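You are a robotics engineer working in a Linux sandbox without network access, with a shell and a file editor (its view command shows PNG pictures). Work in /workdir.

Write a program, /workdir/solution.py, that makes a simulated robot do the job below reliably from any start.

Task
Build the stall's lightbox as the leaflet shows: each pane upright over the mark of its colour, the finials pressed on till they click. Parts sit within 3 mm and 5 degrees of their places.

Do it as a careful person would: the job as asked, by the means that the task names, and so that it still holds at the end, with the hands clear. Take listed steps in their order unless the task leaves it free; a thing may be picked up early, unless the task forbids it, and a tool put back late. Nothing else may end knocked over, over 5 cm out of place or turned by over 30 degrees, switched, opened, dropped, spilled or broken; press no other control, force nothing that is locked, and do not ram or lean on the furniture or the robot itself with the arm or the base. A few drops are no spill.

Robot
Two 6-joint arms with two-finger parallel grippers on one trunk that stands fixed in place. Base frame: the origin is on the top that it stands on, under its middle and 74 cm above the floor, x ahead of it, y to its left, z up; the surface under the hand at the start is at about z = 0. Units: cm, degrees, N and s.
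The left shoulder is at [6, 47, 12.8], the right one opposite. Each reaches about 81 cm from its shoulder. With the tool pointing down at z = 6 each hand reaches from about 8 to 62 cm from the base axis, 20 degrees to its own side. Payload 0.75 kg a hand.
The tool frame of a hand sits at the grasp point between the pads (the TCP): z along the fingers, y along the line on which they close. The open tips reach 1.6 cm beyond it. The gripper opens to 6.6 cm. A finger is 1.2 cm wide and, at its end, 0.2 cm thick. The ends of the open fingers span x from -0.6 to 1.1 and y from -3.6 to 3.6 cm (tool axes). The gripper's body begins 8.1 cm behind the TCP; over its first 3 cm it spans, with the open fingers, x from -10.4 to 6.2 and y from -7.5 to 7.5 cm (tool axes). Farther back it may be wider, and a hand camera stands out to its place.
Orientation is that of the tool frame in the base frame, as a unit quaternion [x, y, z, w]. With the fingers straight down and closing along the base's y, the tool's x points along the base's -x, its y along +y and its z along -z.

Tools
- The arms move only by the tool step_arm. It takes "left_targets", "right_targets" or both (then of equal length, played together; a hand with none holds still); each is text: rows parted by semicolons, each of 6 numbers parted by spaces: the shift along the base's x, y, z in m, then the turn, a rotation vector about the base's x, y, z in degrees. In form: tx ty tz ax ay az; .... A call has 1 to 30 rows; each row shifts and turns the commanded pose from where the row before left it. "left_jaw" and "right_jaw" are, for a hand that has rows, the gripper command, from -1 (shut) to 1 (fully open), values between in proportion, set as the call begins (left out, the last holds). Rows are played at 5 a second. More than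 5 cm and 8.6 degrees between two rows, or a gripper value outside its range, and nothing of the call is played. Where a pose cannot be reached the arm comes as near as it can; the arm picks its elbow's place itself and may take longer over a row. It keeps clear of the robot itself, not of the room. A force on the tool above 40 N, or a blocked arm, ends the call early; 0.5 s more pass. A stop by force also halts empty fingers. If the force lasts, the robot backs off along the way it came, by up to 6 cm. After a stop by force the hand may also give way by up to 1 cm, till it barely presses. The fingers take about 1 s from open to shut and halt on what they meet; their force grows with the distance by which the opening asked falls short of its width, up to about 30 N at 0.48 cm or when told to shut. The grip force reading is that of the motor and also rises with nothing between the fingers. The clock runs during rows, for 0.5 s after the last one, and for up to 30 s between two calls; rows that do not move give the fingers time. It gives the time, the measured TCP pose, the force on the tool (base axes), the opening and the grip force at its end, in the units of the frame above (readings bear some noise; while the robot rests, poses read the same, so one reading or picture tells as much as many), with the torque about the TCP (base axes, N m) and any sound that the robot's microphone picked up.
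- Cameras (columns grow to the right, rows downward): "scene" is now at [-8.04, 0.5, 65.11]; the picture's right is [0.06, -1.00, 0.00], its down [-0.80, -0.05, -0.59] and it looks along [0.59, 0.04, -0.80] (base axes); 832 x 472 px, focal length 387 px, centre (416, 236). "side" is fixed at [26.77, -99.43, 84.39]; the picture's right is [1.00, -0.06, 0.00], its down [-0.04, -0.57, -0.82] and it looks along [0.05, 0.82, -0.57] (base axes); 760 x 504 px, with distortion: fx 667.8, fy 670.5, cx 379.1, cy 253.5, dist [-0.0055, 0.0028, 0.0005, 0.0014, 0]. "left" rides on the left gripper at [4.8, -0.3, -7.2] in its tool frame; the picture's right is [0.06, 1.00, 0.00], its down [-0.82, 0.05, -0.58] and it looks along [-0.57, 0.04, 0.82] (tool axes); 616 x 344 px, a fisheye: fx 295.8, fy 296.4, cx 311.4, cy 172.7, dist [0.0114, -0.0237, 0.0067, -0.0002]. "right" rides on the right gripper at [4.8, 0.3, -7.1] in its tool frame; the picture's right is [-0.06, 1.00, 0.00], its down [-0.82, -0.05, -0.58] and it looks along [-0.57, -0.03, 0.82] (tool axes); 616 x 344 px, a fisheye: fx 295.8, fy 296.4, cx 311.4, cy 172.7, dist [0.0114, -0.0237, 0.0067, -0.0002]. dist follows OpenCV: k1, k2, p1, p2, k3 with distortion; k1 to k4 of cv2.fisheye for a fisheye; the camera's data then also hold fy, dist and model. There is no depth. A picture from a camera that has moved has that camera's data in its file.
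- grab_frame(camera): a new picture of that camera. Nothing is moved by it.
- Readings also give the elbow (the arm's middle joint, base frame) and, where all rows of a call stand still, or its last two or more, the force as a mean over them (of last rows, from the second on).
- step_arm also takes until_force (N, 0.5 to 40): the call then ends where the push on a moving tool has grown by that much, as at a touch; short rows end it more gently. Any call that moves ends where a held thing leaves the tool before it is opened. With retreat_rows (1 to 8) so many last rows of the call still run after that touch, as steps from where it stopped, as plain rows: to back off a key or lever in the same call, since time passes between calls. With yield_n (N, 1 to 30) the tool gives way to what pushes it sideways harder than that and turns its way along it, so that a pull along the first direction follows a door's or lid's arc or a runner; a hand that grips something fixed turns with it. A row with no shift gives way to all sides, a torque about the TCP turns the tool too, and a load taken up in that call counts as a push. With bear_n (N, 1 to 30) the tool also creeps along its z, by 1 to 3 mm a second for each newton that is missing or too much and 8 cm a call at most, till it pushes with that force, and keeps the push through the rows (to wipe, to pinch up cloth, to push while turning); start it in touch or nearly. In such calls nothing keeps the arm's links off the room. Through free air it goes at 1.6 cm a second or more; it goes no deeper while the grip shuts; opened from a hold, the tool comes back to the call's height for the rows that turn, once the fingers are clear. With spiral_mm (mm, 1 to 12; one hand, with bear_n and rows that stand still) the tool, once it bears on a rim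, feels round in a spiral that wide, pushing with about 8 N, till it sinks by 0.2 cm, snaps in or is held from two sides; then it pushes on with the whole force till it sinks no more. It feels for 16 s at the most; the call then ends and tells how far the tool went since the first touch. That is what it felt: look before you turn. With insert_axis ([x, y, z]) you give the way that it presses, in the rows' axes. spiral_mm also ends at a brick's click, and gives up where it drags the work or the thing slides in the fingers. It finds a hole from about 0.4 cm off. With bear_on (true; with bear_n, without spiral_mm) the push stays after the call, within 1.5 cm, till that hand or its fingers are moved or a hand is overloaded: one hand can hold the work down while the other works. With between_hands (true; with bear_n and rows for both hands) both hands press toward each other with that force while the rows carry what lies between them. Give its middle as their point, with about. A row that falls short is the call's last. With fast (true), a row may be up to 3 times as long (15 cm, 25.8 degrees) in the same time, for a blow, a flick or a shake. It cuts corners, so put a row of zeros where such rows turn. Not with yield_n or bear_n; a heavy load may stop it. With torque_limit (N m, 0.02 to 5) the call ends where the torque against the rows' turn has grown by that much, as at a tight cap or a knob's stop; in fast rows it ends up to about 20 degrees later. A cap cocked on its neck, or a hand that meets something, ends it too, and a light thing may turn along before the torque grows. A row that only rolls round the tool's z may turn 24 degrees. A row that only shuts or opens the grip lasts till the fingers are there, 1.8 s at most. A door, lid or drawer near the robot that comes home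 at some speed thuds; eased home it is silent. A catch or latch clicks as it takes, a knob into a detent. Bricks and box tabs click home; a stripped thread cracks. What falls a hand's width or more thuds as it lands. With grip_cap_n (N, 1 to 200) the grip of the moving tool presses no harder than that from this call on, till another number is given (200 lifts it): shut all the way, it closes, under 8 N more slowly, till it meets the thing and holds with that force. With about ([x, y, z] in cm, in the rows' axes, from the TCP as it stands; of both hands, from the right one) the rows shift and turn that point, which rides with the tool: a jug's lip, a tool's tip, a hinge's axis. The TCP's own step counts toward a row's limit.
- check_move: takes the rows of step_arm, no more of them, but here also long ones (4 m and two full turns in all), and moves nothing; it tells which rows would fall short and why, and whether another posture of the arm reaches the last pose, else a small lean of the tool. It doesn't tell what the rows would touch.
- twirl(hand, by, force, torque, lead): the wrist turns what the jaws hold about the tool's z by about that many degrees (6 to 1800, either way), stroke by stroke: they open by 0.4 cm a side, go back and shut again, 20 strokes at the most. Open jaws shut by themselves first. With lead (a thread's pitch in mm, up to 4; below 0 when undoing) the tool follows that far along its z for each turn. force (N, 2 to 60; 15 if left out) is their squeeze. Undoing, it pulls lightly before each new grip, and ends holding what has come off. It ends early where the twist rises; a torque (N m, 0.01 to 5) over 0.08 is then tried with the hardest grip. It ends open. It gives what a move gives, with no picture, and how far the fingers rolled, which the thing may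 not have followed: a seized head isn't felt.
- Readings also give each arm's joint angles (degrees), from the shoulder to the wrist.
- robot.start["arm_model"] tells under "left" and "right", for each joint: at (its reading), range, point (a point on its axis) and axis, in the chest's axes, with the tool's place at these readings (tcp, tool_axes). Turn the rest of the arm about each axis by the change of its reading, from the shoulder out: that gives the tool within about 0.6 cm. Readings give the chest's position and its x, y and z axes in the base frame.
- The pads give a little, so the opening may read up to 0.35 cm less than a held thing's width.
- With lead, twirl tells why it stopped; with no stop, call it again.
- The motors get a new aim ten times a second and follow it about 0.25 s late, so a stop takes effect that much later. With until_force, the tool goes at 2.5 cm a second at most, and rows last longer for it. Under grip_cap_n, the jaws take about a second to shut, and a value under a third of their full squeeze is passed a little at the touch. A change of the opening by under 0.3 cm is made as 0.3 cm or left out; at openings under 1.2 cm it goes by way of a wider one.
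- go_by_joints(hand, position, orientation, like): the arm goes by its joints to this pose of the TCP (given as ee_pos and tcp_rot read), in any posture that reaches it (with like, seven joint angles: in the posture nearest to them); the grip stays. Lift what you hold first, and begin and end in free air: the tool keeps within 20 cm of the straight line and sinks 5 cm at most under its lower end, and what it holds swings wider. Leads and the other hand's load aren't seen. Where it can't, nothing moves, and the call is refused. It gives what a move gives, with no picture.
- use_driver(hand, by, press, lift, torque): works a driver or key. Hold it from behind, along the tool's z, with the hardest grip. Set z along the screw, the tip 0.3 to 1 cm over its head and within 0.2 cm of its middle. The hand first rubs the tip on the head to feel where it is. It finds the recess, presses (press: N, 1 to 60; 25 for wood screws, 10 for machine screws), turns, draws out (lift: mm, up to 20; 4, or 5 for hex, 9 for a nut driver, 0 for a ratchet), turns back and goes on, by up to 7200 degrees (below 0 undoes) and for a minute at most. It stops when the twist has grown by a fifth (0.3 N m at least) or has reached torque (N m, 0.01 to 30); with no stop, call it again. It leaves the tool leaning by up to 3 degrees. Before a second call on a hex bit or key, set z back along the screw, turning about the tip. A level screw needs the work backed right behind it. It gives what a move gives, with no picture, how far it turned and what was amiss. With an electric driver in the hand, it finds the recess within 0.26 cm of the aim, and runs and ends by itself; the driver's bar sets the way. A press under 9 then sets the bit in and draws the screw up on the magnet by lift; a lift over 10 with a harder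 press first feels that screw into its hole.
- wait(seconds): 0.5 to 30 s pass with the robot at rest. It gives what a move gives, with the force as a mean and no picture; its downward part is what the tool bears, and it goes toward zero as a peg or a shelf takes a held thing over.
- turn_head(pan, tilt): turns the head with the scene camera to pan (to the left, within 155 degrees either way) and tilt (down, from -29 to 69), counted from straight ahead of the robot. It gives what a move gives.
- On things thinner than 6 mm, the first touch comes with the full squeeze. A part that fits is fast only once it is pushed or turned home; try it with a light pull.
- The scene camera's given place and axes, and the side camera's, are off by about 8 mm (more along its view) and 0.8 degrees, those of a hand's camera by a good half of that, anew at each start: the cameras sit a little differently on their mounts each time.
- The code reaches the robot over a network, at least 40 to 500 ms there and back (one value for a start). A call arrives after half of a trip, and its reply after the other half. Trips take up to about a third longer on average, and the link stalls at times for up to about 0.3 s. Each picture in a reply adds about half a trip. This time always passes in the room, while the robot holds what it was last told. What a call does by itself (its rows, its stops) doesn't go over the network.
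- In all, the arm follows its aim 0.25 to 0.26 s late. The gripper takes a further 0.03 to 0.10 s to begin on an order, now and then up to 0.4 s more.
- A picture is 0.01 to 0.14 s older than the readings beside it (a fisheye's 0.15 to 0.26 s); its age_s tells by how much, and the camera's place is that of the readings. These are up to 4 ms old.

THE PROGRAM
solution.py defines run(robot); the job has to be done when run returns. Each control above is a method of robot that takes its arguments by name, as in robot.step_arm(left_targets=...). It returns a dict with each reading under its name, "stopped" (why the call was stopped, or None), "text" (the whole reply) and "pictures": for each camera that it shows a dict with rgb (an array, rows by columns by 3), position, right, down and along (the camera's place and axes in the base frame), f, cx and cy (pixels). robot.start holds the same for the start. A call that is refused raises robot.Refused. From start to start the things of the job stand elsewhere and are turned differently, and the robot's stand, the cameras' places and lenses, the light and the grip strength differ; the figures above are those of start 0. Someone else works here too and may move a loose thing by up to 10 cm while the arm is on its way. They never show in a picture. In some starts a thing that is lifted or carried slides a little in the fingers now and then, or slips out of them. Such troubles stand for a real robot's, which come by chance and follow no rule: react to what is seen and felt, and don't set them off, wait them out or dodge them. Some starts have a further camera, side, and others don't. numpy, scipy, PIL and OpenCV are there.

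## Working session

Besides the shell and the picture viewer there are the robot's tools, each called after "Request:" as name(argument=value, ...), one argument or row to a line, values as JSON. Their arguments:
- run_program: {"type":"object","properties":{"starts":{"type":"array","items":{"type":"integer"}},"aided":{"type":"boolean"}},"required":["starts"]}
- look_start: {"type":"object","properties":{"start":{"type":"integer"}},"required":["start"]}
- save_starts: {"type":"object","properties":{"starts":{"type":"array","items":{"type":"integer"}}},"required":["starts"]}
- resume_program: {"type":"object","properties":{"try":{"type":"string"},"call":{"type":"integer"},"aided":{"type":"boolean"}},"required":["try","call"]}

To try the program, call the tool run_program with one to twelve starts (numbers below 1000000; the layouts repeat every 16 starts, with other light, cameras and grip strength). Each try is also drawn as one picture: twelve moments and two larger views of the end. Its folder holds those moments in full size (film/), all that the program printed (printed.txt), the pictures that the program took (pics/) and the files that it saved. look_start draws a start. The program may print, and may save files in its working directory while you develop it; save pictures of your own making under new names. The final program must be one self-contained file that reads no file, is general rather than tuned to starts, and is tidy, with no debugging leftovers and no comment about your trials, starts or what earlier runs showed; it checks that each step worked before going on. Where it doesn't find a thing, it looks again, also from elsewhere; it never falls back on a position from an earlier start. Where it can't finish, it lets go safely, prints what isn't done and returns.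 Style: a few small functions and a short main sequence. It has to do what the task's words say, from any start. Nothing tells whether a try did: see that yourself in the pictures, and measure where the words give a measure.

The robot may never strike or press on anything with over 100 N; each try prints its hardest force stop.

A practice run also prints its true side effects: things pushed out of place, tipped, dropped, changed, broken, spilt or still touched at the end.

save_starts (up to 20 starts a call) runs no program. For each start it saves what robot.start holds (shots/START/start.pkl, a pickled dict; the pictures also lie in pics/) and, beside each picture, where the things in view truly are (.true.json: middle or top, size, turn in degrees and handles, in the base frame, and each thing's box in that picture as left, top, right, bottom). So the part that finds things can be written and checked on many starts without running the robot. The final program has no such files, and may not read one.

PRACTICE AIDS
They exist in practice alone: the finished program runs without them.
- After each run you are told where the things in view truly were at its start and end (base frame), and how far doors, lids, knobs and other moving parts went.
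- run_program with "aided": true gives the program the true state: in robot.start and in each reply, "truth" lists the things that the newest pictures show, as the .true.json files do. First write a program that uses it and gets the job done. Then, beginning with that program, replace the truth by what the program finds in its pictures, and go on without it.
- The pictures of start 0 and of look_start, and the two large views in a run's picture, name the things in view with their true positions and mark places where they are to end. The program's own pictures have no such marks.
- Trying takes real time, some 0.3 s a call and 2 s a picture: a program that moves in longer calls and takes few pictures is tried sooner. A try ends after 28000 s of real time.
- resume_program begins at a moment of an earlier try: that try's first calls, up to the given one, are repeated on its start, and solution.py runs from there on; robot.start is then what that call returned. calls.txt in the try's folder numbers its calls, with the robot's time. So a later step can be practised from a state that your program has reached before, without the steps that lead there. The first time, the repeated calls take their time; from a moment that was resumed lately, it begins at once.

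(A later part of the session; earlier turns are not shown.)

```bash
cd /workdir && for s in 49 50; do echo == $s; grep -v -E '^   (found|grooves)' runs/030_start$s/printed.txt | cut -c1-175 | sed -e 's/ moved .*//' ; done
```

```text
== 49
('yellow', 'pink', 'green', 'orange') t=49
JOB #50 candle [-15.07  -6.76   0.56] left    cost 1.5 z 3.2 tilt +10 az -80 early 0 t=128 cpu 2
 [1] #53 seize candle true [-15.3  -6.8   4.2] yaw 174 tilt 0 | est-true [ 0.34  0.07 -0.32] yaw 8.2 tilt 0.3 fit 0.96/68
 [2] #65 measure_load candle true [-0.6  0.3  9.7] yaw 106 tilt 2 | est-true [ 0.03 -0.08  0.16] yaw -61.4 tilt 2.9 fit 0.65/137
 [3] #74 measure_load candle true [-0.2  0.2  8.1] yaw 107 tilt 1 | est-true [0.04 0.   0.04] yaw -59.8 tilt 0.3 fit 0.57/121
 [4] #85 measure_load candle true [-0.1  0.   7.2] yaw 107 tilt 1 | est-true [ 0.06 -0.02 -0.04] yaw -60.0 tilt 0.1 fit 0.64/117
 [5] #93 put_in candle true [ 0.  -0.1  7.2] yaw 108 tilt 0 | est-true [ 0.03 -0.02 -0.05] yaw -60.5 tilt 0.6 fit 0.84/160
DONE candle [ 0.   -0.09 -0.1   0.5   0.39 -0.47] (array([ 0. , -0.1,  7.2]), 108.0, 0) t=225
JOB #93 post [ 8.87 21.01  0.82] left    cost 3.3 z 11.5 tilt -40 az -90 early 0 t=225 cpu 0
 [6] #95 seize post true [ 8.5 21.   9. ] yaw 180 tilt 0 | est-true [ 0.13  0.06 -0.09] yaw 179.8 tilt 0.9 fit 0.91/83
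 [7] #108 measure_load post true [ 5.2 -4.9 13. ] yaw 90 tilt 2 | est-true [ 0.    0.06 -0.02] yaw 89.5 tilt 2.4 fit 0.70/235
 [8] #118 measure_load post true [ 5.4 -5.5 12.6] yaw 90 tilt 0 | est-true [ 0.06  0.09 -0.07] yaw 90.0 tilt 0.4 fit 0.71/248
 [9] #128 measure_load post true [ 5.5 -5.8 13. ] yaw 90 tilt 0 | est-true [-0.03  0.06 -0.02] yaw 90.5 tilt 0.5 fit 0.73/251
 [10] #136 measure_load post true [ 5.4 -5.5 12.3] yaw 90 tilt 0 | est-true [ 0.09  0.13 -0.06] yaw 90.0 tilt 0.1 fit 0.72/244
 [11] #146 measure_load post true [ 5.4 -5.5 11. ] yaw 90 tilt 0 | est-true [ 0.06  0.09 -0.04] yaw 90.2 tilt 0.6 fit 0.74/236
 [12] #156 put_in post true [ 5.5 -5.5 10.3] yaw 90 tilt 0 | est-true [ 0.06  0.08 -0.03] yaw 90.1 tilt 0.1 fit 0.82/270
DONE post [ 0.09  0.03 -0.08  0.05  0.12  0.15] (array([ 5.5, -5.5, 10.3]), 90.0, 0) t=375
JOB #156 post [ 8.66 14.95  0.86] left    cost 2.5 z 9.4 tilt -10 az -0 early 0 t=375 cpu 0
 [13] #158 seize post true [ 8.5 15.   9. ] yaw 90 tilt 0 | est-true [ 0.01 -0.13 -0.07] yaw 89.6 tilt 0.4 fit 0.84/109
 [14] #171 measure_load post true [ 5.   5.7 13.4] yaw 180 tilt 0 | est-true [-0.    0.01  0.12] yaw 180.0 tilt 0.0 fit 0.78/191
 [15] #179 measure_load post true [ 5.5  5.7 12.3] yaw 180 tilt 0 | est-true [-0.02 -0.07  0.05] yaw -179.9 tilt 0.1 fit 0.71/186
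 [16] #187 measure_load post true [ 5.4  5.5 10.9] yaw 180 tilt 0 | est-true [-0.01 -0.    0.09] yaw 179.9 tilt 0.1 fit 0.69/165
 [17] #197 put_in post true [ 5.5  5.5 10.3] yaw -180 tilt 0 | est-true [-0.06 -0.02 -0.01] yaw -179.8 tilt 0.0 fit 0.89/266
DONE post [-0.01  0.03 -0.06  0.    0.01  0.21] (array([ 5.5,  5.5, 10.3]), -180.0, 0) t=464
JOB #197 post [ 8.8  27.06  0.81] left    cost 2.4 z 7.4 tilt -30 az 0 early 0 t=464 cpu 0
 [18] #199 seize post true [ 8.5 27.   9. ] yaw 90 tilt 0 | est-true [ 0.03  0.07 -0.11] yaw 89.2 tilt 0.5 fit 0.82/125
 [19] #212 measure_load post true [-5.8 -4.9 13.3] yaw -1 tilt 0 | est-true [0.12 0.11 0.1 ] yaw -0.3 tilt 0.2 fit 0.60/169
 [20] #218 measure_load post true [-5.5 -5.6 12.4] yaw -1 tilt 0 | est-true [0.07 0.03 0.07] yaw -0.3 tilt 0.3 fit 0.51/143
 [21] #227 measure_load post true [-5.5 -5.4 11.4] yaw -1 tilt 0 | est-true [0.05 0.01 0.01] yaw 0.2 tilt 0.2 fit 0.53/138
 [22] #236 put_in post true [-5.5 -5.5 10.3] yaw -1 tilt 0 | est-true [ 0.1  -0.   -0.05] yaw -0.6 tilt 0.3 fit 0.75/277
DONE post [ 0.04 -0.02 -0.1   0.28  0.09 -0.62] (array([-5.5, -5.5, 10.3]), -1.0, 0) t=543
JOB #236 post [ 8.92 33.19  0.75] left    cost 2.0 z 9.3 tilt -0 az 180 early 0 t=543 cpu 0
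 [23] #238 seize post true [ 8.5 33.   9. ] yaw 180 tilt 0 | est-true [ 0.08  0.09 -0.16] yaw 179.7 tilt 0.9 fit 0.53/57
 [24] #250 measure_load post true [-5.5  5.9 13.8] yaw -89 tilt 2 | est-true [ 0.03 -0.1   0.14] yaw -89.5 tilt 2.0 fit 0.75/188
 [25] #256 measure_load post true [-5.7  5.5 12.1] yaw -90 tilt 0 | est-true [ 0.08 -0.03  0.04] yaw -89.9 tilt 0.5 fit 0.75/200
 [26] #266 measure_load post true [-5.6  5.6 11.1] yaw -90 tilt 0 | est-true [ 0.08 -0.12  0.15] yaw -89.8 tilt 0.3 fit 0.74/178
 [27] #275 put_in post true [-5.5  5.5 10.3] yaw -90 tilt 0 | est-true [ 0.08 -0.04  0.02] yaw -89.9 tilt 0.2 fit 0.78/240
DONE post [ 0.01  0.03 -0.03  0.16  0.16  0.11] (array([-5.5,  5.5, 10.3]), -90.0, 0) t=622
JOB #275 green pane [ 10.27 -32.46   0.82] right    cost 2.3 z 11.3 tilt +30 az 90 early 0 t=622 cpu 4
 [28] #278 seize green pane true [  9.7 -32.5   7.1] yaw -90 tilt 2 | est-true [ 1.24  0.25 -0.07] yaw 0.0 tilt 5.8 fit 0.92/86
 [29] #291 measure_load green pane true [-5.6 -0.1 25.4] yaw -91 tilt 1 | est-true [ 0.06 -0.15 -0.05] yaw -0.9 tilt 0.9 fit 0.86/203
 [30] #298 measure_load green pane true [-5.6 -0.1 23.3] yaw -90 tilt 0 | est-true [ 0.14 -0.16 -0.02] yaw -0.1 tilt 0.3 fit 0.94/228
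 [31] #306 measure_load green pane true [-5.6 -0.1 22.2] yaw -90 tilt 0 | est-true [ 0.12 -0.18 -0.05] yaw 0.1 tilt 0.1 fit 0.90/213
 [32] #316 insert green pane true [-5.5  0.  15.1] yaw -90 tilt 0 | est-true [ 0.06 -0.03 -0.03] yaw -0.2 tilt 1.1 fit 0.82/98
   splay 0.09
 [33] #327 put_in green pane true [-5.6  0.1 10.1] yaw -90 tilt 0 | est-true [ 0.14 -0.51 -0.09] yaw 0.5 tilt 1.0 fit 0.79/95
DONE green pane [ 0.09 -0.37 -0.14  0.41 -0.87  0.49] (array([-5.6,  0.1, 10.1]), -90.0, 0) t=738
JOB #327 orange pane [ -1.12 -32.58   0.81] right    cost 3.0 z 11.7 tilt -40 az -0 early 1 t=738 cpu 2
 [34] #330 seize orange pane true [ -1.8 -32.5   7.1] yaw -90 tilt 2 | est-true [ 1.47 -0.18 -0.08] yaw -0.4 tilt 8.0 fit 0.61/40
Setback: the orange pane is not in the fingers.
   in fetch/pick/seize/check_grip/lose #335 [('left', 6.6, 'None'), ('right', 0.58, 'None')]
JOB #359 orange pane [ -1.53 -32.34   0.79] right    cost 3.0 z 11.7 tilt -40 az -0 early 1 t=817 cpu 2
 [35] #361 seize orange pane true [ -1.9 -32.4   7.1] yaw -90 tilt 0 | est-true [ 0.8   0.14 -0.08] yaw -0.0 tilt 3.8 fit 0.86/57
 [36] #372 measure_load orange pane true [-0.3 -5.4 25.5] yaw -180 tilt 1 | est-true [ 0.19 -0.12 -0.03] yaw -89.0 tilt 0.7 fit 0.95/230
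 [37] #378 measure_load orange pane true [-0.1 -5.4 23.2] yaw 180 tilt 1 | est-true [ 0.08 -0.12 -0.06] yaw -89.8 tilt 0.3 fit 0.89/223
 [38] #386 measure_load orange pane true [ 0.  -5.6 23.1] yaw 179 tilt 1 | est-true [-0.02 -0.1  -0.01] yaw -89.6 tilt 1.4 fit 0.84/206
 [39] #394 measure_load orange pane true [ 0.1 -5.6 22.1] yaw 180 tilt 0 | est-true [-0.06 -0.05  0.03] yaw -89.3 tilt 0.3 fit 0.81/195
 [40] #404 insert orange pane true [ 0.  -5.4 15. ] yaw 179 tilt 0 | est-true [-0.04 -0.16 -0.04] yaw -89.8 tilt 0.3 fit 0.72/75
   splay 0.30
 [41] #414 put_in orange pane true [ 0.1 -5.5 10.1] yaw 180 tilt 0 | est-true [ 0.03  0.06 -0.15] yaw -92.0 tilt 0.3 fit 0.78/57
DONE orange pane [ 0.12  0.04 -0.2   0.28  0.08 -1.97] (array([ 0.1, -5.5, 10.1]), 180.0, 0) t=923
JOB #414 yellow pane [ -1.09 -18.86   0.82] right    cost 3.5 z 11.2 tilt +50 az 90 early 1 t=923 cpu 1
 [42] #416 seize yellow pane true [ -1.8 -19.    7.1] yaw -90 tilt 2 | est-true [ 0.84  0.67 -0.04] yaw 0.2 tilt 3.5 fit 0.69/62
 [43] #427 measure_load yellow pane true [ 5.3 -0.6 25.4] yaw -91 tilt 2 | est-true [-0.15 -0.1  -0.04] yaw -1.0 tilt 1.5 fit 0.92/198
 [44] #435 measure_load yellow pane true [ 5.5  0.1 23.1] yaw -90 tilt 1 | est-true [-0.28 -0.23 -0.07] yaw 0.4 tilt 0.2 fit 0.93/238
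Setback: the yellow pane has shifted in the fingers.
   in put_in/put_in/insert/enter #435 [('left', 6.6, 'None'), ('right', 0.3, 'yellow pane')]
JOB #438 yellow pane [ 5.09 -0.2  19.  ] right   held cost 2.6 z 11.3 tilt +50 az 91 early 2 t=985 cpu 1
   #439 t=992  ['left hand out of reach, approached as far as the arm can: row 27 (row 27: the arm is stretched; short by 2.4 cm and 2.0 degrees)']
Setback: the left arm was stopped: out of reach.
   in put_in/put_in/carry/make_way/park/follow/play #439 [('left', 6.6, 'None'), ('right', 0.3, 'yellow pane')]
JOB #440 yellow pane [ 5.17 -0.17 19.08] right   held cost 2.6 z 11.3 tilt +50 az 91 early 2 t=993 cpu 1
 [45] #446 measure_load yellow pane true [ 5.8  0.1 25.1] yaw -91 tilt 3 | est-true [-0.21 -0.12 -0.01] yaw -1.0 tilt 2.3 fit 0.94/214
 [46] #455 measure_load yellow pane true [ 5.5 -0.1 23.1] yaw -90 tilt 1 | est-true [-0.03 -0.08  0.03] yaw 0.1 tilt 0.3 fit 0.88/209
 [47] #464 measure_load yellow pane true [ 5.4  0.  22.3] yaw -90 tilt 0 | est-true [-0.1  -0.17 -0.05] yaw 0.6 tilt 0.4 fit 0.93/224
 [48] #475 insert yellow pane true [ 5.5  0.  14.8] yaw -91 tilt 1 | est-true [-0.13  0.01 -0.04] yaw -0.1 tilt 1.1 fit 0.83/80
   splay 0.17
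 [49] #485 put_in yellow pane true [ 5.5  0.1 10.1] yaw -90 tilt 0 | est-true [-0.13 -0.09 -0.11] yaw 0.4 tilt 0.4 fit 0.95/54
DONE yellow pane [-0.05 -0.02 -0.16 -0.32 -0.3   0.37] (array([ 5.5,  0.1, 10.1]), -90.0, 0) t=1094
JOB #485 pink pane [ 10.13 -18.74   0.81] left giver   cost 4.2 z 11.4 tilt +20 az -0 early 0 t=1094 cpu 2
 [50] #488 seize pink pane true [  9.7 -19.    7.1] yaw -90 tilt 2 | est-true [ 0.24  0.6  -0.05] yaw 0.8 tilt 2.4 fit 0.92/56
 [51] #500 seize pink pane true [-16.   11.5  19.6] yaw -90 tilt 2 | est-true [ 0.1  -0.4   0.91] yaw 0.5 tilt 2.6 fit 0.92/105
 [52] #514 measure_load pink pane true [-0.8  6.1 24. ] yaw 1 tilt 3 | est-true [0.11 0.08 0.02] yaw 90.8 tilt 2.9 fit 0.91/225
 [53] #523 measure_load pink pane true [-0.2  5.6 23.2] yaw 0 tilt 0 | est-true [0.21 0.06 0.01] yaw 90.3 tilt 0.3 fit 0.93/236
 [54] #531 measure_load pink pane true [-0.2  5.5 22. ] yaw 0 tilt 0 | est-true [ 0.14  0.09 -0.04] yaw 90.4 tilt 0.4 fit 0.89/218
 [55] #541 insert pink pane true [-0.2  5.3 15.3] yaw 0 tilt 1 | est-true [ 0.07  0.2  -0.03] yaw 90.5 tilt 1.2 fit 0.77/98
   splay 0.19
 [56] #553 put_in pink pane true [-0.1  5.4 10.1] yaw 0 tilt 0 | est-true [ 0.15  0.09 -0.01] yaw 90.4 tilt 0.3 fit 0.98/54
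DONE pink pane [ 0.02  0.05 -0.06  0.03  0.25  0.38] (array([-0.1,  5.4, 10.1]), 0.0, 0) t=1241
JOB #553 roof [-4.54 40.06  0.52] left    cost 1.9 z 4.7 tilt +20 az -80 early 0 t=1241 cpu 0
 [57] #556 seize roof true [-4.8 40.3  3.5] yaw -176 tilt 6 | est-true [-0.05 -0.24 -0.04] yaw 94.1 tilt 5.3 fit 0.94/130
 [58] #569 measure_load roof true [-0.3  0.3 21.7] yaw -89 tilt 2 | est-true [ 0.17 -0.09  0.  ] yaw -178.5 tilt 2.5 fit 0.84/281
 [59] #579 measure_load roof true [-0.1  0.  20.4] yaw -90 tilt 1 | est-true [ 0.15 -0.14 -0.01] yaw -179.8 tilt 0.4 fit 0.81/283
 [60] #589 put_in roof true [ 0.1  0.  19.2] yaw -90 tilt 0 | est-true [ 0.2  -0.1   0.12] yaw -179.2 tilt 0.5 fit 0.79/300
DONE roof [ 0.29 -0.07  0.12  0.52  0.15  0.79] (array([ 0.1,  0. , 19.2]), -90.0, 0) t=1324
JOB #589 finial [-10.94 -23.6    1.66] right    cost 2.3 z 1.6 tilt +50 az 90 early 0 t=1324 cpu 1
 [61] #592 seize finial true [-12.4 -24.2   1.6] yaw -72 tilt 89 | est-true [ 0.33 -0.28 -0.01] yaw -163.6 tilt 87.9 fit 0.81/25
 [62] #605 measure_load finial true [ 5.3 -5.7 20.8] yaw 174 tilt 3 | est-true [ 0.18 -0.14  0.06] yaw 89.0 tilt 1.9 fit 0.55/42
 [63] #612 measure_load finial true [ 5.6 -5.5 19.9] yaw 175 tilt 1 | est-true [ 0.14 -0.44 -0.01] yaw 89.1 tilt 1.0 fit 0.58/42
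 [64] #622 measure_load finial true [ 5.6 -5.4 19.2] yaw 176 tilt 1 | est-true [ 0.31 -0.28 -0.02] yaw 90.7 tilt 1.4 fit 0.34/25
 [65] #626 measure_load finial true [ 5.6 -5.5 19. ] yaw 176 tilt 1 | est-true [0.54 0.13 0.18] yaw 90.4 tilt 2.7 fit 0.45/37
 [66] #633 measure_load finial true [ 5.1 -5.7 19.8] yaw 175 tilt 3 | est-true [ 0.33 -0.29 -0.08] yaw 89.9 tilt 3.6 fit 0.35/25
 [67] #637 measure_load finial true [ 5.  -5.7 19.7] yaw 175 tilt 3 | est-true [ 0.49 -0.25 -0.27] yaw 90.3 tilt 2.1 fit 0.49/36
 [68] #644 measure_load finial true [ 5.5 -5.4 20.7] yaw 175 tilt 1 | est-true [ 0.39 -0.27  0.01] yaw 89.6 tilt 0.4 fit 0.56/42
 [69] #651 measure_load finial true [ 5.6 -5.4 20.1] yaw 175 tilt 1 | est-true [ 0.33 -0.38 -0.05] yaw 89.7 tilt 0.4 fit 0.65/47
 [70] #659 measure_load finial true [ 5.5 -5.5 18.8] yaw 175 tilt 1 | est-true [ 0.28 -0.33  0.  ] yaw 89.4 tilt 0.5 fit 0.33/21
 [71] #663 measure_load finial true [ 5.5 -5.5 18.7] yaw 175 tilt 1 | est-true [ 0.47  0.38 -0.  ] yaw 89.2 tilt 7.2 fit 0.33/27
Setback: the finial cannot be made out in the fingers.
   in put_in/put_in/insert/enter/measure_load #663 [('left', 6.6, 'None'), ('right', 1.6, 'finial')]
JOB #666 finial [ 5.82 -5.72 19.73] right   held cost 1.3 z 1.8 tilt +51 az 110 early 0 t=1472 cpu 1
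 [72] #673 measure_load finial true [ 4.5 -5.2 20.7] yaw -166 tilt 2 | est-true [ 0.25 -0.06 -0.02] yaw 109.4 tilt 3.5 fit 0.58/39
 [73] #681 measure_load finial true [ 5.6 -5.5 20.2] yaw -165 tilt 1 | est-true [ 0.23 -0.17  0.03] yaw 109.7 tilt 1.6 fit 0.72/50
 [74] #689 measure_load finial true [ 5.4 -5.5 18.8] yaw -165 tilt 2 | est-true [ 0.14 -0.05 -0.17] yaw 109.8 tilt 0.3 fit 0.46/31
 [75] #697 put_in finial true [ 5.5 -5.5 18.7] yaw -166 tilt 0 | est-true [ 0.37 -0.03 -0.15] yaw 110.3 tilt 1.2 fit 0.59/48
 [76] #699 press finial true [ 5.5 -5.5 18.7] yaw -166 tilt 0 | est-true [ 0.11  0.21 -0.13] yaw 111.0 tilt 1.2 fit 0.81/21
   #707 t=1550  ['heard: snap']
   pressed right [-1.1 -2.  15.4] 1
DONE finial [ 0.14  0.15 -0.03 -0.53  1.13  1.05] (array([ 5.5, -5.5, 18.6]), -165.0, 0) t=1556
== 50
('yellow', 'pink', 'green', 'orange') t=41
JOB #59 candle [-15.69  -1.27   0.51] right    cost 1.4 z 3.4 tilt -10 az 60 early 0 t=138 cpu 2
 [1] #61 seize candle true [-15.8  -1.4   4.2] yaw -91 tilt 0 | est-true [ 0.08 -0.12 -0.42] yaw 4.3 tilt 1.4 fit 0.89/78
 [2] #72 measure_load candle true [-0.5 -0.3  9.6] yaw -36 tilt 3 | est-true [ 0.08 -0.04  0.03] yaw 62.4 tilt 3.0 fit 0.62/131
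 [3] #81 measure_load candle true [0.  0.  8.4] yaw -39 tilt 1 | est-true [ 0.   -0.01  0.19] yaw 61.3 tilt 1.2 fit 0.66/134
 [4] #91 measure_load candle true [ 0.  -0.1  7.2] yaw -40 tilt 1 | est-true [-0.01  0.01  0.04] yaw 61.6 tilt 1.2 fit 0.50/102
 [5] #99 put_in candle true [0.  0.1 7.2] yaw -42 tilt 0 | est-true [ 0.   -0.02 -0.09] yaw 60.0 tilt 0.1 fit 0.87/152
DONE candle [ 0.    0.08 -0.14  0.05 -0.01  0.  ] (array([0. , 0.1, 7.2]), -42.0, 0) t=210
JOB #99 post [ 8.47 21.    0.83] left    cost 3.3 z 9.5 tilt -50 az -90 early 0 t=210 cpu 0
 [6] #101 seize post true [ 8.5 21.   9. ] yaw 180 tilt 0 | est-true [ 0.08  0.14 -0.14] yaw 179.6 tilt 0.3 fit 0.93/107
 [7] #115 measure_load post true [ 5.4 -5.1 12.8] yaw 92 tilt 1 | est-true [-0.08  0.11 -0.04] yaw 91.3 tilt 1.0 fit 0.66/196
   #122 t=260  ["right hand out of reach, approached as far as the arm can: row 22 (row 22: the arm can't take that pose from this posture; short by 3.2 cm and 6.0 degrees)"]
Setback: the right arm was stopped: out of reach.
   in put_in/put_in/insert/enter/measure_load/measure/views/move_on/follow/play #122 [('left', 1.68, 'post'), ('right', 6.6, 'None')]
JOB #123 post [ 5.28 -5.53  4.45] left   held cost 0.8 z 9.4 tilt -50 az -90 early 0 t=261 cpu 0
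 [8] #129 measure_load post true [ 5.3 -5.5 12.2] yaw 90 tilt 1 | est-true [0.   0.1  0.01] yaw 90.7 tilt 0.9 fit 0.74/248
 [9] #138 measure_load post true [ 5.5 -5.5 11.1] yaw 90 tilt 0 | est-true [0.02 0.08 0.08] yaw 90.6 tilt 0.3 fit 0.72/227
< truncated lines 138-145 >
...w -179.8 tilt 0.3 fit 0.81/234
DONE post [-0.09  0.02 -0.02 -0.09  0.24  0.2 ] (array([ 5.5,  5.5, 10.3]), 179.0, 0) t=374
JOB #188 post [ 8.42 26.96  0.81] left    cost 3.1 z 11.1 tilt +30 az -90 early 0 t=374 cpu 0
 [16] #191 seize post true [ 8.5 27.   9. ] yaw 90 tilt 0 | est-true [-0.02  0.09 -0.18] yaw 89.2 tilt 0.2 fit 0.64/42
 [17] #208 measure_load post true [-5.4 -5.  12.7] yaw 1 tilt 3 | est-true [0.05 0.07 0.02] yaw 0.2 tilt 3.0 fit 0.62/174
 [18] #216 measure_load post true [-5.5 -5.4 12.3] yaw 0 tilt 0 | est-true [ 0.02  0.02 -0.03] yaw -0.2 tilt 0.2 fit 0.53/148
 [19] #225 measure_load post true [-5.4 -5.5 11.4] yaw 0 tilt 0 | est-true [ 0. -0. -0.] yaw -0.0 tilt 1.2 fit 0.49/132
 [20] #234 put_in post true [-5.5 -5.5 10.3] yaw 1 tilt 0 | est-true [ 0.03  0.08 -0.03] yaw 0.3 tilt 0.2 fit 0.75/212
DONE post [ 0.01  0.04 -0.08  0.06 -0.23  0.26] (array([-5.5, -5.5, 10.3]), 1.0, 0) t=467
JOB #234 post [ 8.5  33.04  0.7 ] left    cost 2.2 z 7.4 tilt -30 az -0 early 0 t=467 cpu 0
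 [21] #237 seize post true [ 8.5 33.   9. ] yaw -180 tilt 0 | est-true [-0.1  -0.04 -0.41] yaw -177.6 tilt 0.9 fit 0.78/124
 [22] #251 measure_load post true [-5.7  5.8 13.4] yaw -89 tilt 1 | est-true [ 0.12 -0.08  0.07] yaw -89.6 tilt 1.4 fit 0.74/168
 [23] #258 measure_load post true [-5.5  5.5 12.5] yaw -89 tilt 1 | est-true [ 0.1  -0.09  0.08] yaw -89.7 tilt 0.7 fit 0.75/167
 [24] #267 measure_load post true [-5.5  5.5 11.1] yaw -89 tilt 0 | est-true [ 0.1  -0.01  0.05] yaw -90.2 tilt 0.8 fit 0.65/130
 [25] #277 put_in post true [-5.5  5.5 10.3] yaw -90 tilt 0 | est-true [ 0.07 -0.1  -0.09] yaw -90.0 tilt 0.1 fit 0.83/234
DONE post [ 0.02 -0.06 -0.14 -0.07  0.01 -0.03] (array([-5.5,  5.5, 10.3]), -90.0, 0) t=555
JOB #277 green pane [  9.67 -32.35   0.82] right    cost 1.9 z 11.4 tilt +20 az 90 early 0 t=555 cpu 3
 [26] #280 seize green pane true [  9.7 -32.5   7.1] yaw -90 tilt 2 | est-true [ 0.01 -0.07 -0.01] yaw -0.0 tilt 1.1 fit 0.95/93
 [27] #291 measure_load green pane true [-5.5  0.  25.1] yaw -90 tilt 2 | est-true [ 0.08 -0.1  -0.04] yaw -0.5 tilt 2.2 fit 0.95/227
 [28] #299 measure_load green pane true [-5.7 -0.3 23.1] yaw -90 tilt 1 | est-true [ 0.08 -0.11  0.  ] yaw -0.5 tilt 0.3 fit 0.92/242
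 [29] #307 measure_load green pane true [-5.5 -0.2 22. ] yaw -90 tilt 1 | est-true [ 0.   -0.11 -0.05] yaw -0.4 tilt 0.5 fit 0.92/228
 [30] #317 insert green pane true [-5.5  0.  14.7] yaw -90 tilt 0 | est-true [ 0.03 -0.1   0.08] yaw -0.7 tilt 0.2 fit 0.76/97
   splay -0.00
 [31] #328 put_in green pane true [-5.4  0.1 10.1] yaw -90 tilt 0 | est-true [ 0.08 -0.58  0.03] yaw 0.1 tilt 1.6 fit 0.93/68
Setback: the green pane does not sit right.
   in put_in/put_in #328 [('left', 6.6, 'None'), ('right', 1.7, 'None')]
JOB #331 orange pane [ -1.78 -32.52   0.83] right    cost 1.9 z 11.4 tilt +20 az -0 early 0 t=656 cpu 2
 [32] #333 seize orange pane true [ -1.8 -32.5   7.1] yaw -90 tilt 2 | est-true [-0.08  0.04 -0.03] yaw -179.8 tilt 1.0 fit 0.97/92
 [33] #346 measure_load orange pane true [-0.2 -5.4 25.3] yaw 180 tilt 1 | est-true [0.13 0.   0.03] yaw 90.4 tilt 1.0 fit 0.96/229
 [34] #353 measure_load orange pane true [-0.2 -5.5 23. ] yaw 179 tilt 0 | est-true [0.09 0.02 0.01] yaw 89.5 tilt 0.3 fit 0.89/230
 [35] #361 measure_load orange pane true [-0.1 -5.5 21.9] yaw 180 tilt 0 | est-true [ 0.06 -0.06  0.02] yaw 89.9 tilt 0.1 fit 0.86/206
 [36] #371 insert orange pane true [-0.2 -5.5 14.8] yaw 180 tilt 0 | est-true [ 0.08 -0.01  0.02] yaw 90.1 tilt 1.1 fit 0.74/82
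   splay 0.19
 [37] #383 put_in orange pane true [-0.1 -5.4 10.1] yaw 180 tilt 0 | est-true [ 0.05 -0.14 -0.03] yaw 90.3 tilt 0.3 fit 0.83/48
DONE orange pane [-0.05 -0.06 -0.08  0.26 -0.04  0.27] (array([-0.1, -5.4, 10.1]), 180.0, 0) t=758
JOB #383 green pane [-5.15 -0.43  3.88] right    cost 2.3 z 11.4 tilt +20 az 90 early 0 t=758 cpu 2
 [38] #386 seize green pane true [-5.5  0.1 10.1] yaw -90 tilt 0 | est-true [ 0.29 -0.52  0.02] yaw -0.7 tilt 1.7 fit 0.83/65
 [39] #406 measure_load green pane true [-5.6  0.6 25.2] yaw -90 tilt 3 | est-true [ 0.01 -0.15  0.01] yaw -0.3 tilt 2.1 fit 0.95/210
 [40] #413 measure_load green pane true [-5.5 -0.1 23.2] yaw -90 tilt 0 | est-true [-0.06 -0.22  0.11] yaw 0.2 tilt 0.3 fit 0.95/243
 [41] #418 measure_load green pane true [-5.4 -0.1 21.9] yaw -90 tilt 1 | est-true [ 0.   -0.17  0.07] yaw 0.2 tilt 0.2 fit 0.94/221
 [42] #428 insert green pane true [-5.4  0.  15.2] yaw -90 tilt 1 | est-true [ 0.13 -0.11 -0.03] yaw -0.3 tilt 0.7 fit 0.80/107
   splay 0.03
 [43] #440 put_in green pane true [-5.4  0.1 10.1] yaw -90 tilt 0 | est-true [ 0.   -0.48  0.05] yaw 2.5 tilt 2.3 fit 0.81/51
DONE green pane [ 0.25 -0.21  0.01  1.48 -1.81  2.54] (array([-5.4,  0.1, 10.1]), -90.0, 0) t=859
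JOB #440 yellow pane [ -1.76 -18.88   0.81] right    cost 3.2 z 11.2 tilt +40 az 90 early 1 t=859 cpu 1
 [44] #442 seize yellow pane true [ -1.8 -19.    7.1] yaw -90 tilt 2 | est-true [ 0.15 -0.06 -0.07] yaw 0.5 tilt 0.6 fit 0.88/84
 [45] #453 measure_load yellow pane true [ 5.3  0.1 25.1] yaw -90 tilt 2 | est-true [-0.08  0.07  0.  ] yaw -0.1 tilt 2.3 fit 0.92/224
   #459 t=904  ["left hand out of reach, approached as far as the arm can: row 6 (row 6: the arm can't take that pose from this posture; short by 0.6 cm and 1.0 degrees)"]
Setback: the left arm was stopped: out of reach.
   in put_in/put_in/insert/enter/measure_load/measure/views/move_on/follow/play #459 [('left', 6.6, 'None'), ('right', 0.3, 'yellow pane')]
JOB #462 yellow pane [ 5.41  0.01 19.49] right   held cost 2.4 z 11.1 tilt +40 az 90 early 2 t=908 cpu 1
 [46] #468 measure_load yellow pane true [ 5.4 -0.1 24.8] yaw -89 tilt 2 | est-true [-0.14  0.02  0.06] yaw 0.5 tilt 2.0 fit 0.92/228
 [47] #477 measure_load yellow pane true [ 5.6 -0.1 23.3] yaw -91 tilt 0 | est-true [-0.22  0.08  0.02] yaw -1.3 tilt 0.3 fit 0.88/240
 [48] #485 measure_load yellow pane true [ 5.6  0.2 23.4] yaw -91 tilt 1 | est-true [-0.17  0.22  0.04] yaw -1.2 tilt 0.7 fit 0.93/245
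 [49] #491 measure_load yellow pane true [ 5.4  0.  22.1] yaw -90 tilt 0 | est-true [-0.19  0.26  0.14] yaw -0.4 tilt 0.4 fit 0.91/252
 [50] #502 insert yellow pane true [ 5.6 -0.4 15. ] yaw -90 tilt 0 | est-true [-0.16  0.18  0.05] yaw 0.1 tilt 0.3 fit 0.87/138
   splay 0.37
 [51] #512 put_in yellow pane true [ 5.6 -0.1 10.1] yaw -90 tilt 0 | est-true [-0.41  0.23 -0.04] yaw -0.3 tilt 0.7 fit 0.96/88
DONE yellow pane [-0.32  0.08 -0.09 -0.41  0.52 -0.31] (array([ 5.6, -0.1, 10.1]), -90.0, 0) t=1007
JOB #512 pink pane [ 10.47 -18.92   0.83] right    cost 4.7 z 11.7 tilt -60 az -0 early 3 t=1007 cpu 0
 [52] #515 seize pink pane true [  9.7 -19.    7.1] yaw -90 tilt 2 | est-true [ 0.49 -0.11 -0.07] yaw 0.6 tilt 4.7 fit 0.48/26
 [53] #527 measure_load pink pane true [ 0.   5.7 25.3] yaw -179 tilt 1 | est-true [-0.17 -0.03 -0.06] yaw -89.2 tilt 1.4 fit 0.98/150
 [54] #534 measure_load pink pane true [ 0.   5.5 23.3] yaw 179 tilt 0 | est-true [-0.04 -0.07  0.05] yaw -90.7 tilt 0.5 fit 0.99/188
 [55] #542 measure_load pink pane true [ 0.   5.4 22. ] yaw 180 tilt 0 | est-true [-0.08 -0.02  0.01] yaw -90.2 tilt 0.1 fit 0.97/187
 [56] #552 insert pink pane true [-0.1  5.4 14.9] yaw -180 tilt 0 | est-true [-0.05 -0.16  0.  ] yaw -89.6 tilt 1.5 fit 0.95/123
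   splay -0.07
 [57] #560 put_in pink pane true [ 0.   5.4 10.1] yaw 180 tilt 0 | est-true [-0.    0.09 -0.02] yaw -91.7 tilt 1.3 fit 1.00/73
DONE pink pane [-0.   -0.1  -0.07 -1.27  0.   -1.73] (array([ 0. ,  5.4, 10.1]), 180.0, 0) t=1095
JOB #560 roof [-5.06 35.73  0.82] left    cost 2.4 z 5.0 tilt -30 az -60 early 0 t=1095 cpu 0
 [58] #562 seize roof true [-5.1 35.8  3.5] yaw 59 tilt 0 | est-true [-0.08  0.09 -0.03] yaw 149.0 tilt 0.2 fit 0.97/153
 [59] #574 measure_load roof true [-0.1  0.3 21.2] yaw 90 tilt 1 | est-true [ 0.13  0.18 -0.07] yaw -179.3 tilt 1.1 fit 0.76/270
 [60] #583 measure_load roof true [ 0.  -0.2 21.6] yaw 89 tilt 0 | est-true [ 0.04 -0.13 -0.09] yaw 178.8 tilt 0.4 fit 0.62/225
 [61] #592 measure_load roof true [-0.1  0.1 20.6] yaw 89 tilt 0 | est-true [ 0.02  0.06 -0.  ] yaw 179.2 tilt 0.3 fit 0.77/273
 [62] #601 put_in roof true [ 0.   0.  19.2] yaw 89 tilt 0 | est-true [-0.08 -0.06  0.27] yaw 179.4 tilt 0.5 fit 0.73/250
DONE roof [-0.05 -0.07  0.27 -0.15 -0.46 -0.63] (array([ 0. ,  0. , 19.2]), 89.0, 0) t=1161
JOB #601 finial [  3.62 -23.71   1.66] right    cost 2.4 z 1.4 tilt +60 az 90 early 0 t=1161 cpu 1
 [63] #603 seize finial true [  4.9 -23.7   1.6] yaw 80 tilt 89 | est-true [ 0.37 -0.7  -0.06] yaw -26.4 tilt 87.7 fit 0.92/34
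Setback: the finial is not in the fingers.
   in fetch/pick/seize/check_grip/lose #607 [('left', 3.5, 'None'), ('right', 0.0, 'None')]
JOB #635 finial [ -6.47 -26.61   1.61] right    cost 2.5 z 1.4 tilt +60 az 90 early 0 t=1234 cpu 1
 [64] #637 seize finial true [ -7.8 -26.4   1.6] yaw -105 tilt 89 | est-true [ 0.94 -0.03  0.04] yaw 140.9 tilt 91.6 fit 0.88/28
Setback: the finial is not quite where it seemed to be.
   in fetch/pick/seize #637 [('left', 6.6, 'None'), ('right', 6.6, 'None')]
JOB #637 finial [ -8.12 -26.1    1.68] right    cost 2.2 z 2.1 tilt -60 az 90 early 0 t=1239 cpu 1
 [65] #639 seize finial true [ -7.8 -26.4   1.6] yaw -105 tilt 89 | est-true [0.11 0.21 0.01] yaw -100.7 tilt 90.1 fit 0.97/35
Setback: the finial is not quite where it seemed to be.
   in fetch/pick/seize #639 [('left', 6.6, 'None'), ('right', 6.6, 'None')]
JOB #639 finial [ -6.43 -26.5    1.61] right    cost 2.5 z 1.4 tilt +60 az 90 early 0 t=1244 cpu 1
 [66] #641 seize finial true [ -7.8 -26.4   1.6] yaw -105 tilt 89 | est-true [0.24 0.15 0.04] yaw -16.8 tilt 91.0 fit 0.97/33
 [67] #653 measure_load finial true [ 5.1 -5.3 21.1] yaw -170 tilt 1 | est-true [-0.07 -0.24  0.24] yaw 90.3 tilt 1.8 fit 0.75/54
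 [68] #661 measure_load finial true [ 5.3 -5.6 19.7] yaw -170 tilt 1 | est-true [-0.15 -0.34  0.04] yaw 89.8 tilt 1.4 fit 0.59/41
 [69] #672 measure_load finial true [ 5.5 -5.6 18.8] yaw -170 tilt 2 | est-true [-0.1  -0.28 -0.15] yaw 90.2 tilt 2.6 fit 0.57/31
 [70] #681 put_in finial true [ 5.5 -5.5 18.7] yaw -157 tilt 0 | est-true [-0.01 -0.18  0.02] yaw 89.5 tilt 0.8 fit 0.48/40
 [71] #684 press finial true [ 5.5 -5.5 18.7] yaw -157 tilt 0 | est-true [ 0.01 -0.37  0.02] yaw 90.9 tilt 0.8 fit 0.45/13
Setback: the finial is not where it was.
   in put_in/put_in/press/sight/lose #684 [('left', 6.6, 'None'), ('right', 6.58, 'None')]
JOB #705 finial [-13.   -26.36   1.64] right    cost 1.8 z 1.6 tilt +50 az 70 early 0 t=1377 cpu 1
 [72] #707 seize finial true [-12.3 -27.5   1.6] yaw 38 tilt 89 | est-true [ 0.16 -0.11  0.03] yaw -14.1 tilt 88.4 fit 0.97/30
 [73] #723 measure_load finial true [ 5.2 -5.6 21.4] yaw 159 tilt 1 | est-true [-0.06 -0.19  0.11] yaw 69.8 tilt 1.9 fit 0.60/43
 [74] #733 measure_load finial true [ 5.1 -6.8 20. ] yaw 151 tilt 53 | est-true [0.07 0.47 0.03] yaw 69.6 tilt 1.2 fit 0.27/25
 [75] #738 measure_load finial true [ 5.  -6.7 20. ] yaw 152 tilt 53 | est-true [ 0.27  0.66 -0.2 ] yaw 70.1 tilt 2.3 fit 0.29/30
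Setback: the finial cannot be made out in the fingers.
   in put_in/put_in/insert/enter/measure_load #738 [('left', 6.6, 'None'), ('right', 1.58, 'finial')]
JOB #740 finial [ 4.89 -6.79 19.91] right   held cost 1.4 z 1.5 tilt +51 az 71 early 0 t=1446 cpu 1
 [76] #746 measure_load finial true [ 5.2 -5.7 21. ] yaw 151 tilt 51 | est-true [ 0.26 -0.05 -0.61] yaw 69.8 tilt 5.4 fit 0.33/26
 [77] #750 measure_load finial true [ 5.2 -5.7 21. ] yaw 151 tilt 51 | est-true [ 0.28  0.   -0.75] yaw 70.0 tilt 6.5 fit 0.36/29
Setback: the finial cannot be made out in the fingers.
   in put_in/put_in/insert/enter/measure_load #750 [('left', 6.6, 'None'), ('right', 1.58, 'finial')]
JOB #751 finial [ 5.16 -5.72 19.76] right   held cost 1.4 z 1.5 tilt +51 az 71 early 0 t=1465 cpu 1
 [78] #758 measure_load finial true [ 5.2 -5.6 21. ] yaw 151 tilt 51 | est-true [ 0.09 -0.12 -0.68] yaw 70.0 tilt 4.6 fit 0.35/26
 [79] #762 measure_load finial true [ 5.2 -5.6 21. ] yaw 151 tilt 51 | est-true [ 0.14 -0.24 -0.7 ] yaw 70.4 tilt 4.9 fit 0.40/30
Setback: the finial cannot be made out in the fingers.
   in put_in/put_in/insert/enter/measure_load #762 [('left', 6.6, 'None'), ('right', 1.58, 'finial')]
JOB #763 finial [ 5.18 -5.67 19.77] right   held cost 1.4 z 1.5 tilt +51 az 71 early 0 t=1486 cpu 0
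 [80] #770 measure_load finial true [ 5.3 -5.6 21. ] yaw 151 tilt 51 | est-true [-0.05 -0.29 -0.74] yaw 70.3 tilt 4.3 fit 0.33/25
 [81] #775 measure_load finial true [ 5.3 -5.6 21. ] yaw 151 tilt 51 | est-true [ 0.01 -0.18 -0.8 ] yaw 70.1 tilt 4.9 fit 0.41/32
 [82] #784 measure_load finial true [ 4.6 -8.7 20.3] yaw 152 tilt 55 | est-true [ 0.13 -0.02  0.03] yaw 69.7 tilt 8.2 fit 0.34/24
 [83] #789 measure_load finial true [ 4.6 -8.7 20.2] yaw 152 tilt 55 | est-true [ 0.15 -0.07 -0.05] yaw 69.5 tilt 4.4 fit 0.33/23
Setback: the finial cannot be made out in the fingers.
   in put_in/put_in/insert/enter/measure_load #789 [('left', 6.6, 'None'), ('right', 1.58, 'finial')]
JOB #791 finial [ 4.5  -8.84 19.34] right   held cost 0.9 z 2.3 tilt +54 az 91 early 0 t=1535 cpu 1
 [84] #797 measure_load finial true [ 4.7 -5.3 21.5] yaw 172 tilt 54 | est-true [ 0.03  0.15 -0.54] yaw 90.2 tilt 2.2 fit 0.39/32
 [85] #801 measure_load finial true [ 4.7 -5.3 21.5] yaw 172 tilt 54 | est-true [-0.18  0.34 -0.42] yaw 89.9 tilt 3.4 fit 0.44/34
 [86] #808 measure_load finial true [ 4.4 -9.3 20.3] yaw 173 tilt 57 | est-true [-0.2   0.16  0.09] yaw 90.0 tilt 4.4 fit 0.49/34
 [87] #816 measure_load finial true [ 4.2 -9.5 19.9] yaw 172 tilt 53 | est-true [-0.15  0.09 -0.01] yaw 90.3 tilt 0.3 fit 0.52/33
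 [88] #825 measure_load finial true [ 3.9 -9.5 18.7] yaw 172 tilt 53 | est-true [-0.42  0.02  0.11] yaw 90.4 tilt 3.0 fit 0.43/26
   #828 t=1590  ['heard: thud']
 [89] #833 put_in finial true [ 5.5 -5.3 18.7] yaw -151 tilt 0 | est-true [-1.77 -3.8  -0.95] yaw 90.1 tilt 0.9 fit 0.38/15
 [90] #837 put_in finial true [ 5.5 -5.3 18.7] yaw -151 tilt 0 | est-true [-1.68 -3.71 -1.07] yaw 89.9 tilt 0.9 fit 0.30/14
Setback: the finial is not in its place.
   in put_in/put_in/lose #837 [('left', 6.6, 'None'), ('right', 2.96, 'None')]
JOB #859 finial [-12.15   8.24   1.64] left  setdown  cost 4.3 z 1.8 tilt -50 az 60 early 0 t=1657 cpu 24
 [91] #861 seize finial true [-11.9   9.5   1.6] yaw 163 tilt 89 | est-true [-0.19 -0.93 -0.11] yaw 66.0 tilt 93.9 fit 0.97/29
Setback: the finial is not quite where it seemed to be.
   in fetch/pick/seize #861 [('left', 6.6, 'None'), ('right', 6.56, 'None')]
JOB #861 finial [-11.7    9.81   1.58] left  setdown  cost 4.3 z 0.6 tilt -50 az -120 early 0 t=1686 cpu 25
 [92] #863 seize finial true [-11.9   9.5   1.6] yaw 163 tilt 89 | est-true [ 0.07 -0.11  0.01] yaw 92.1 tilt 87.8 fit 0.87/27
Setback: the finial is not quite where it seemed to be.
   in fetch/pick/seize #863 [('left', 6.6, 'None'), ('right', 6.56, 'None')]
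Gave up: a finial could not be put in
END t=1719 real 3053 cpu 173
```

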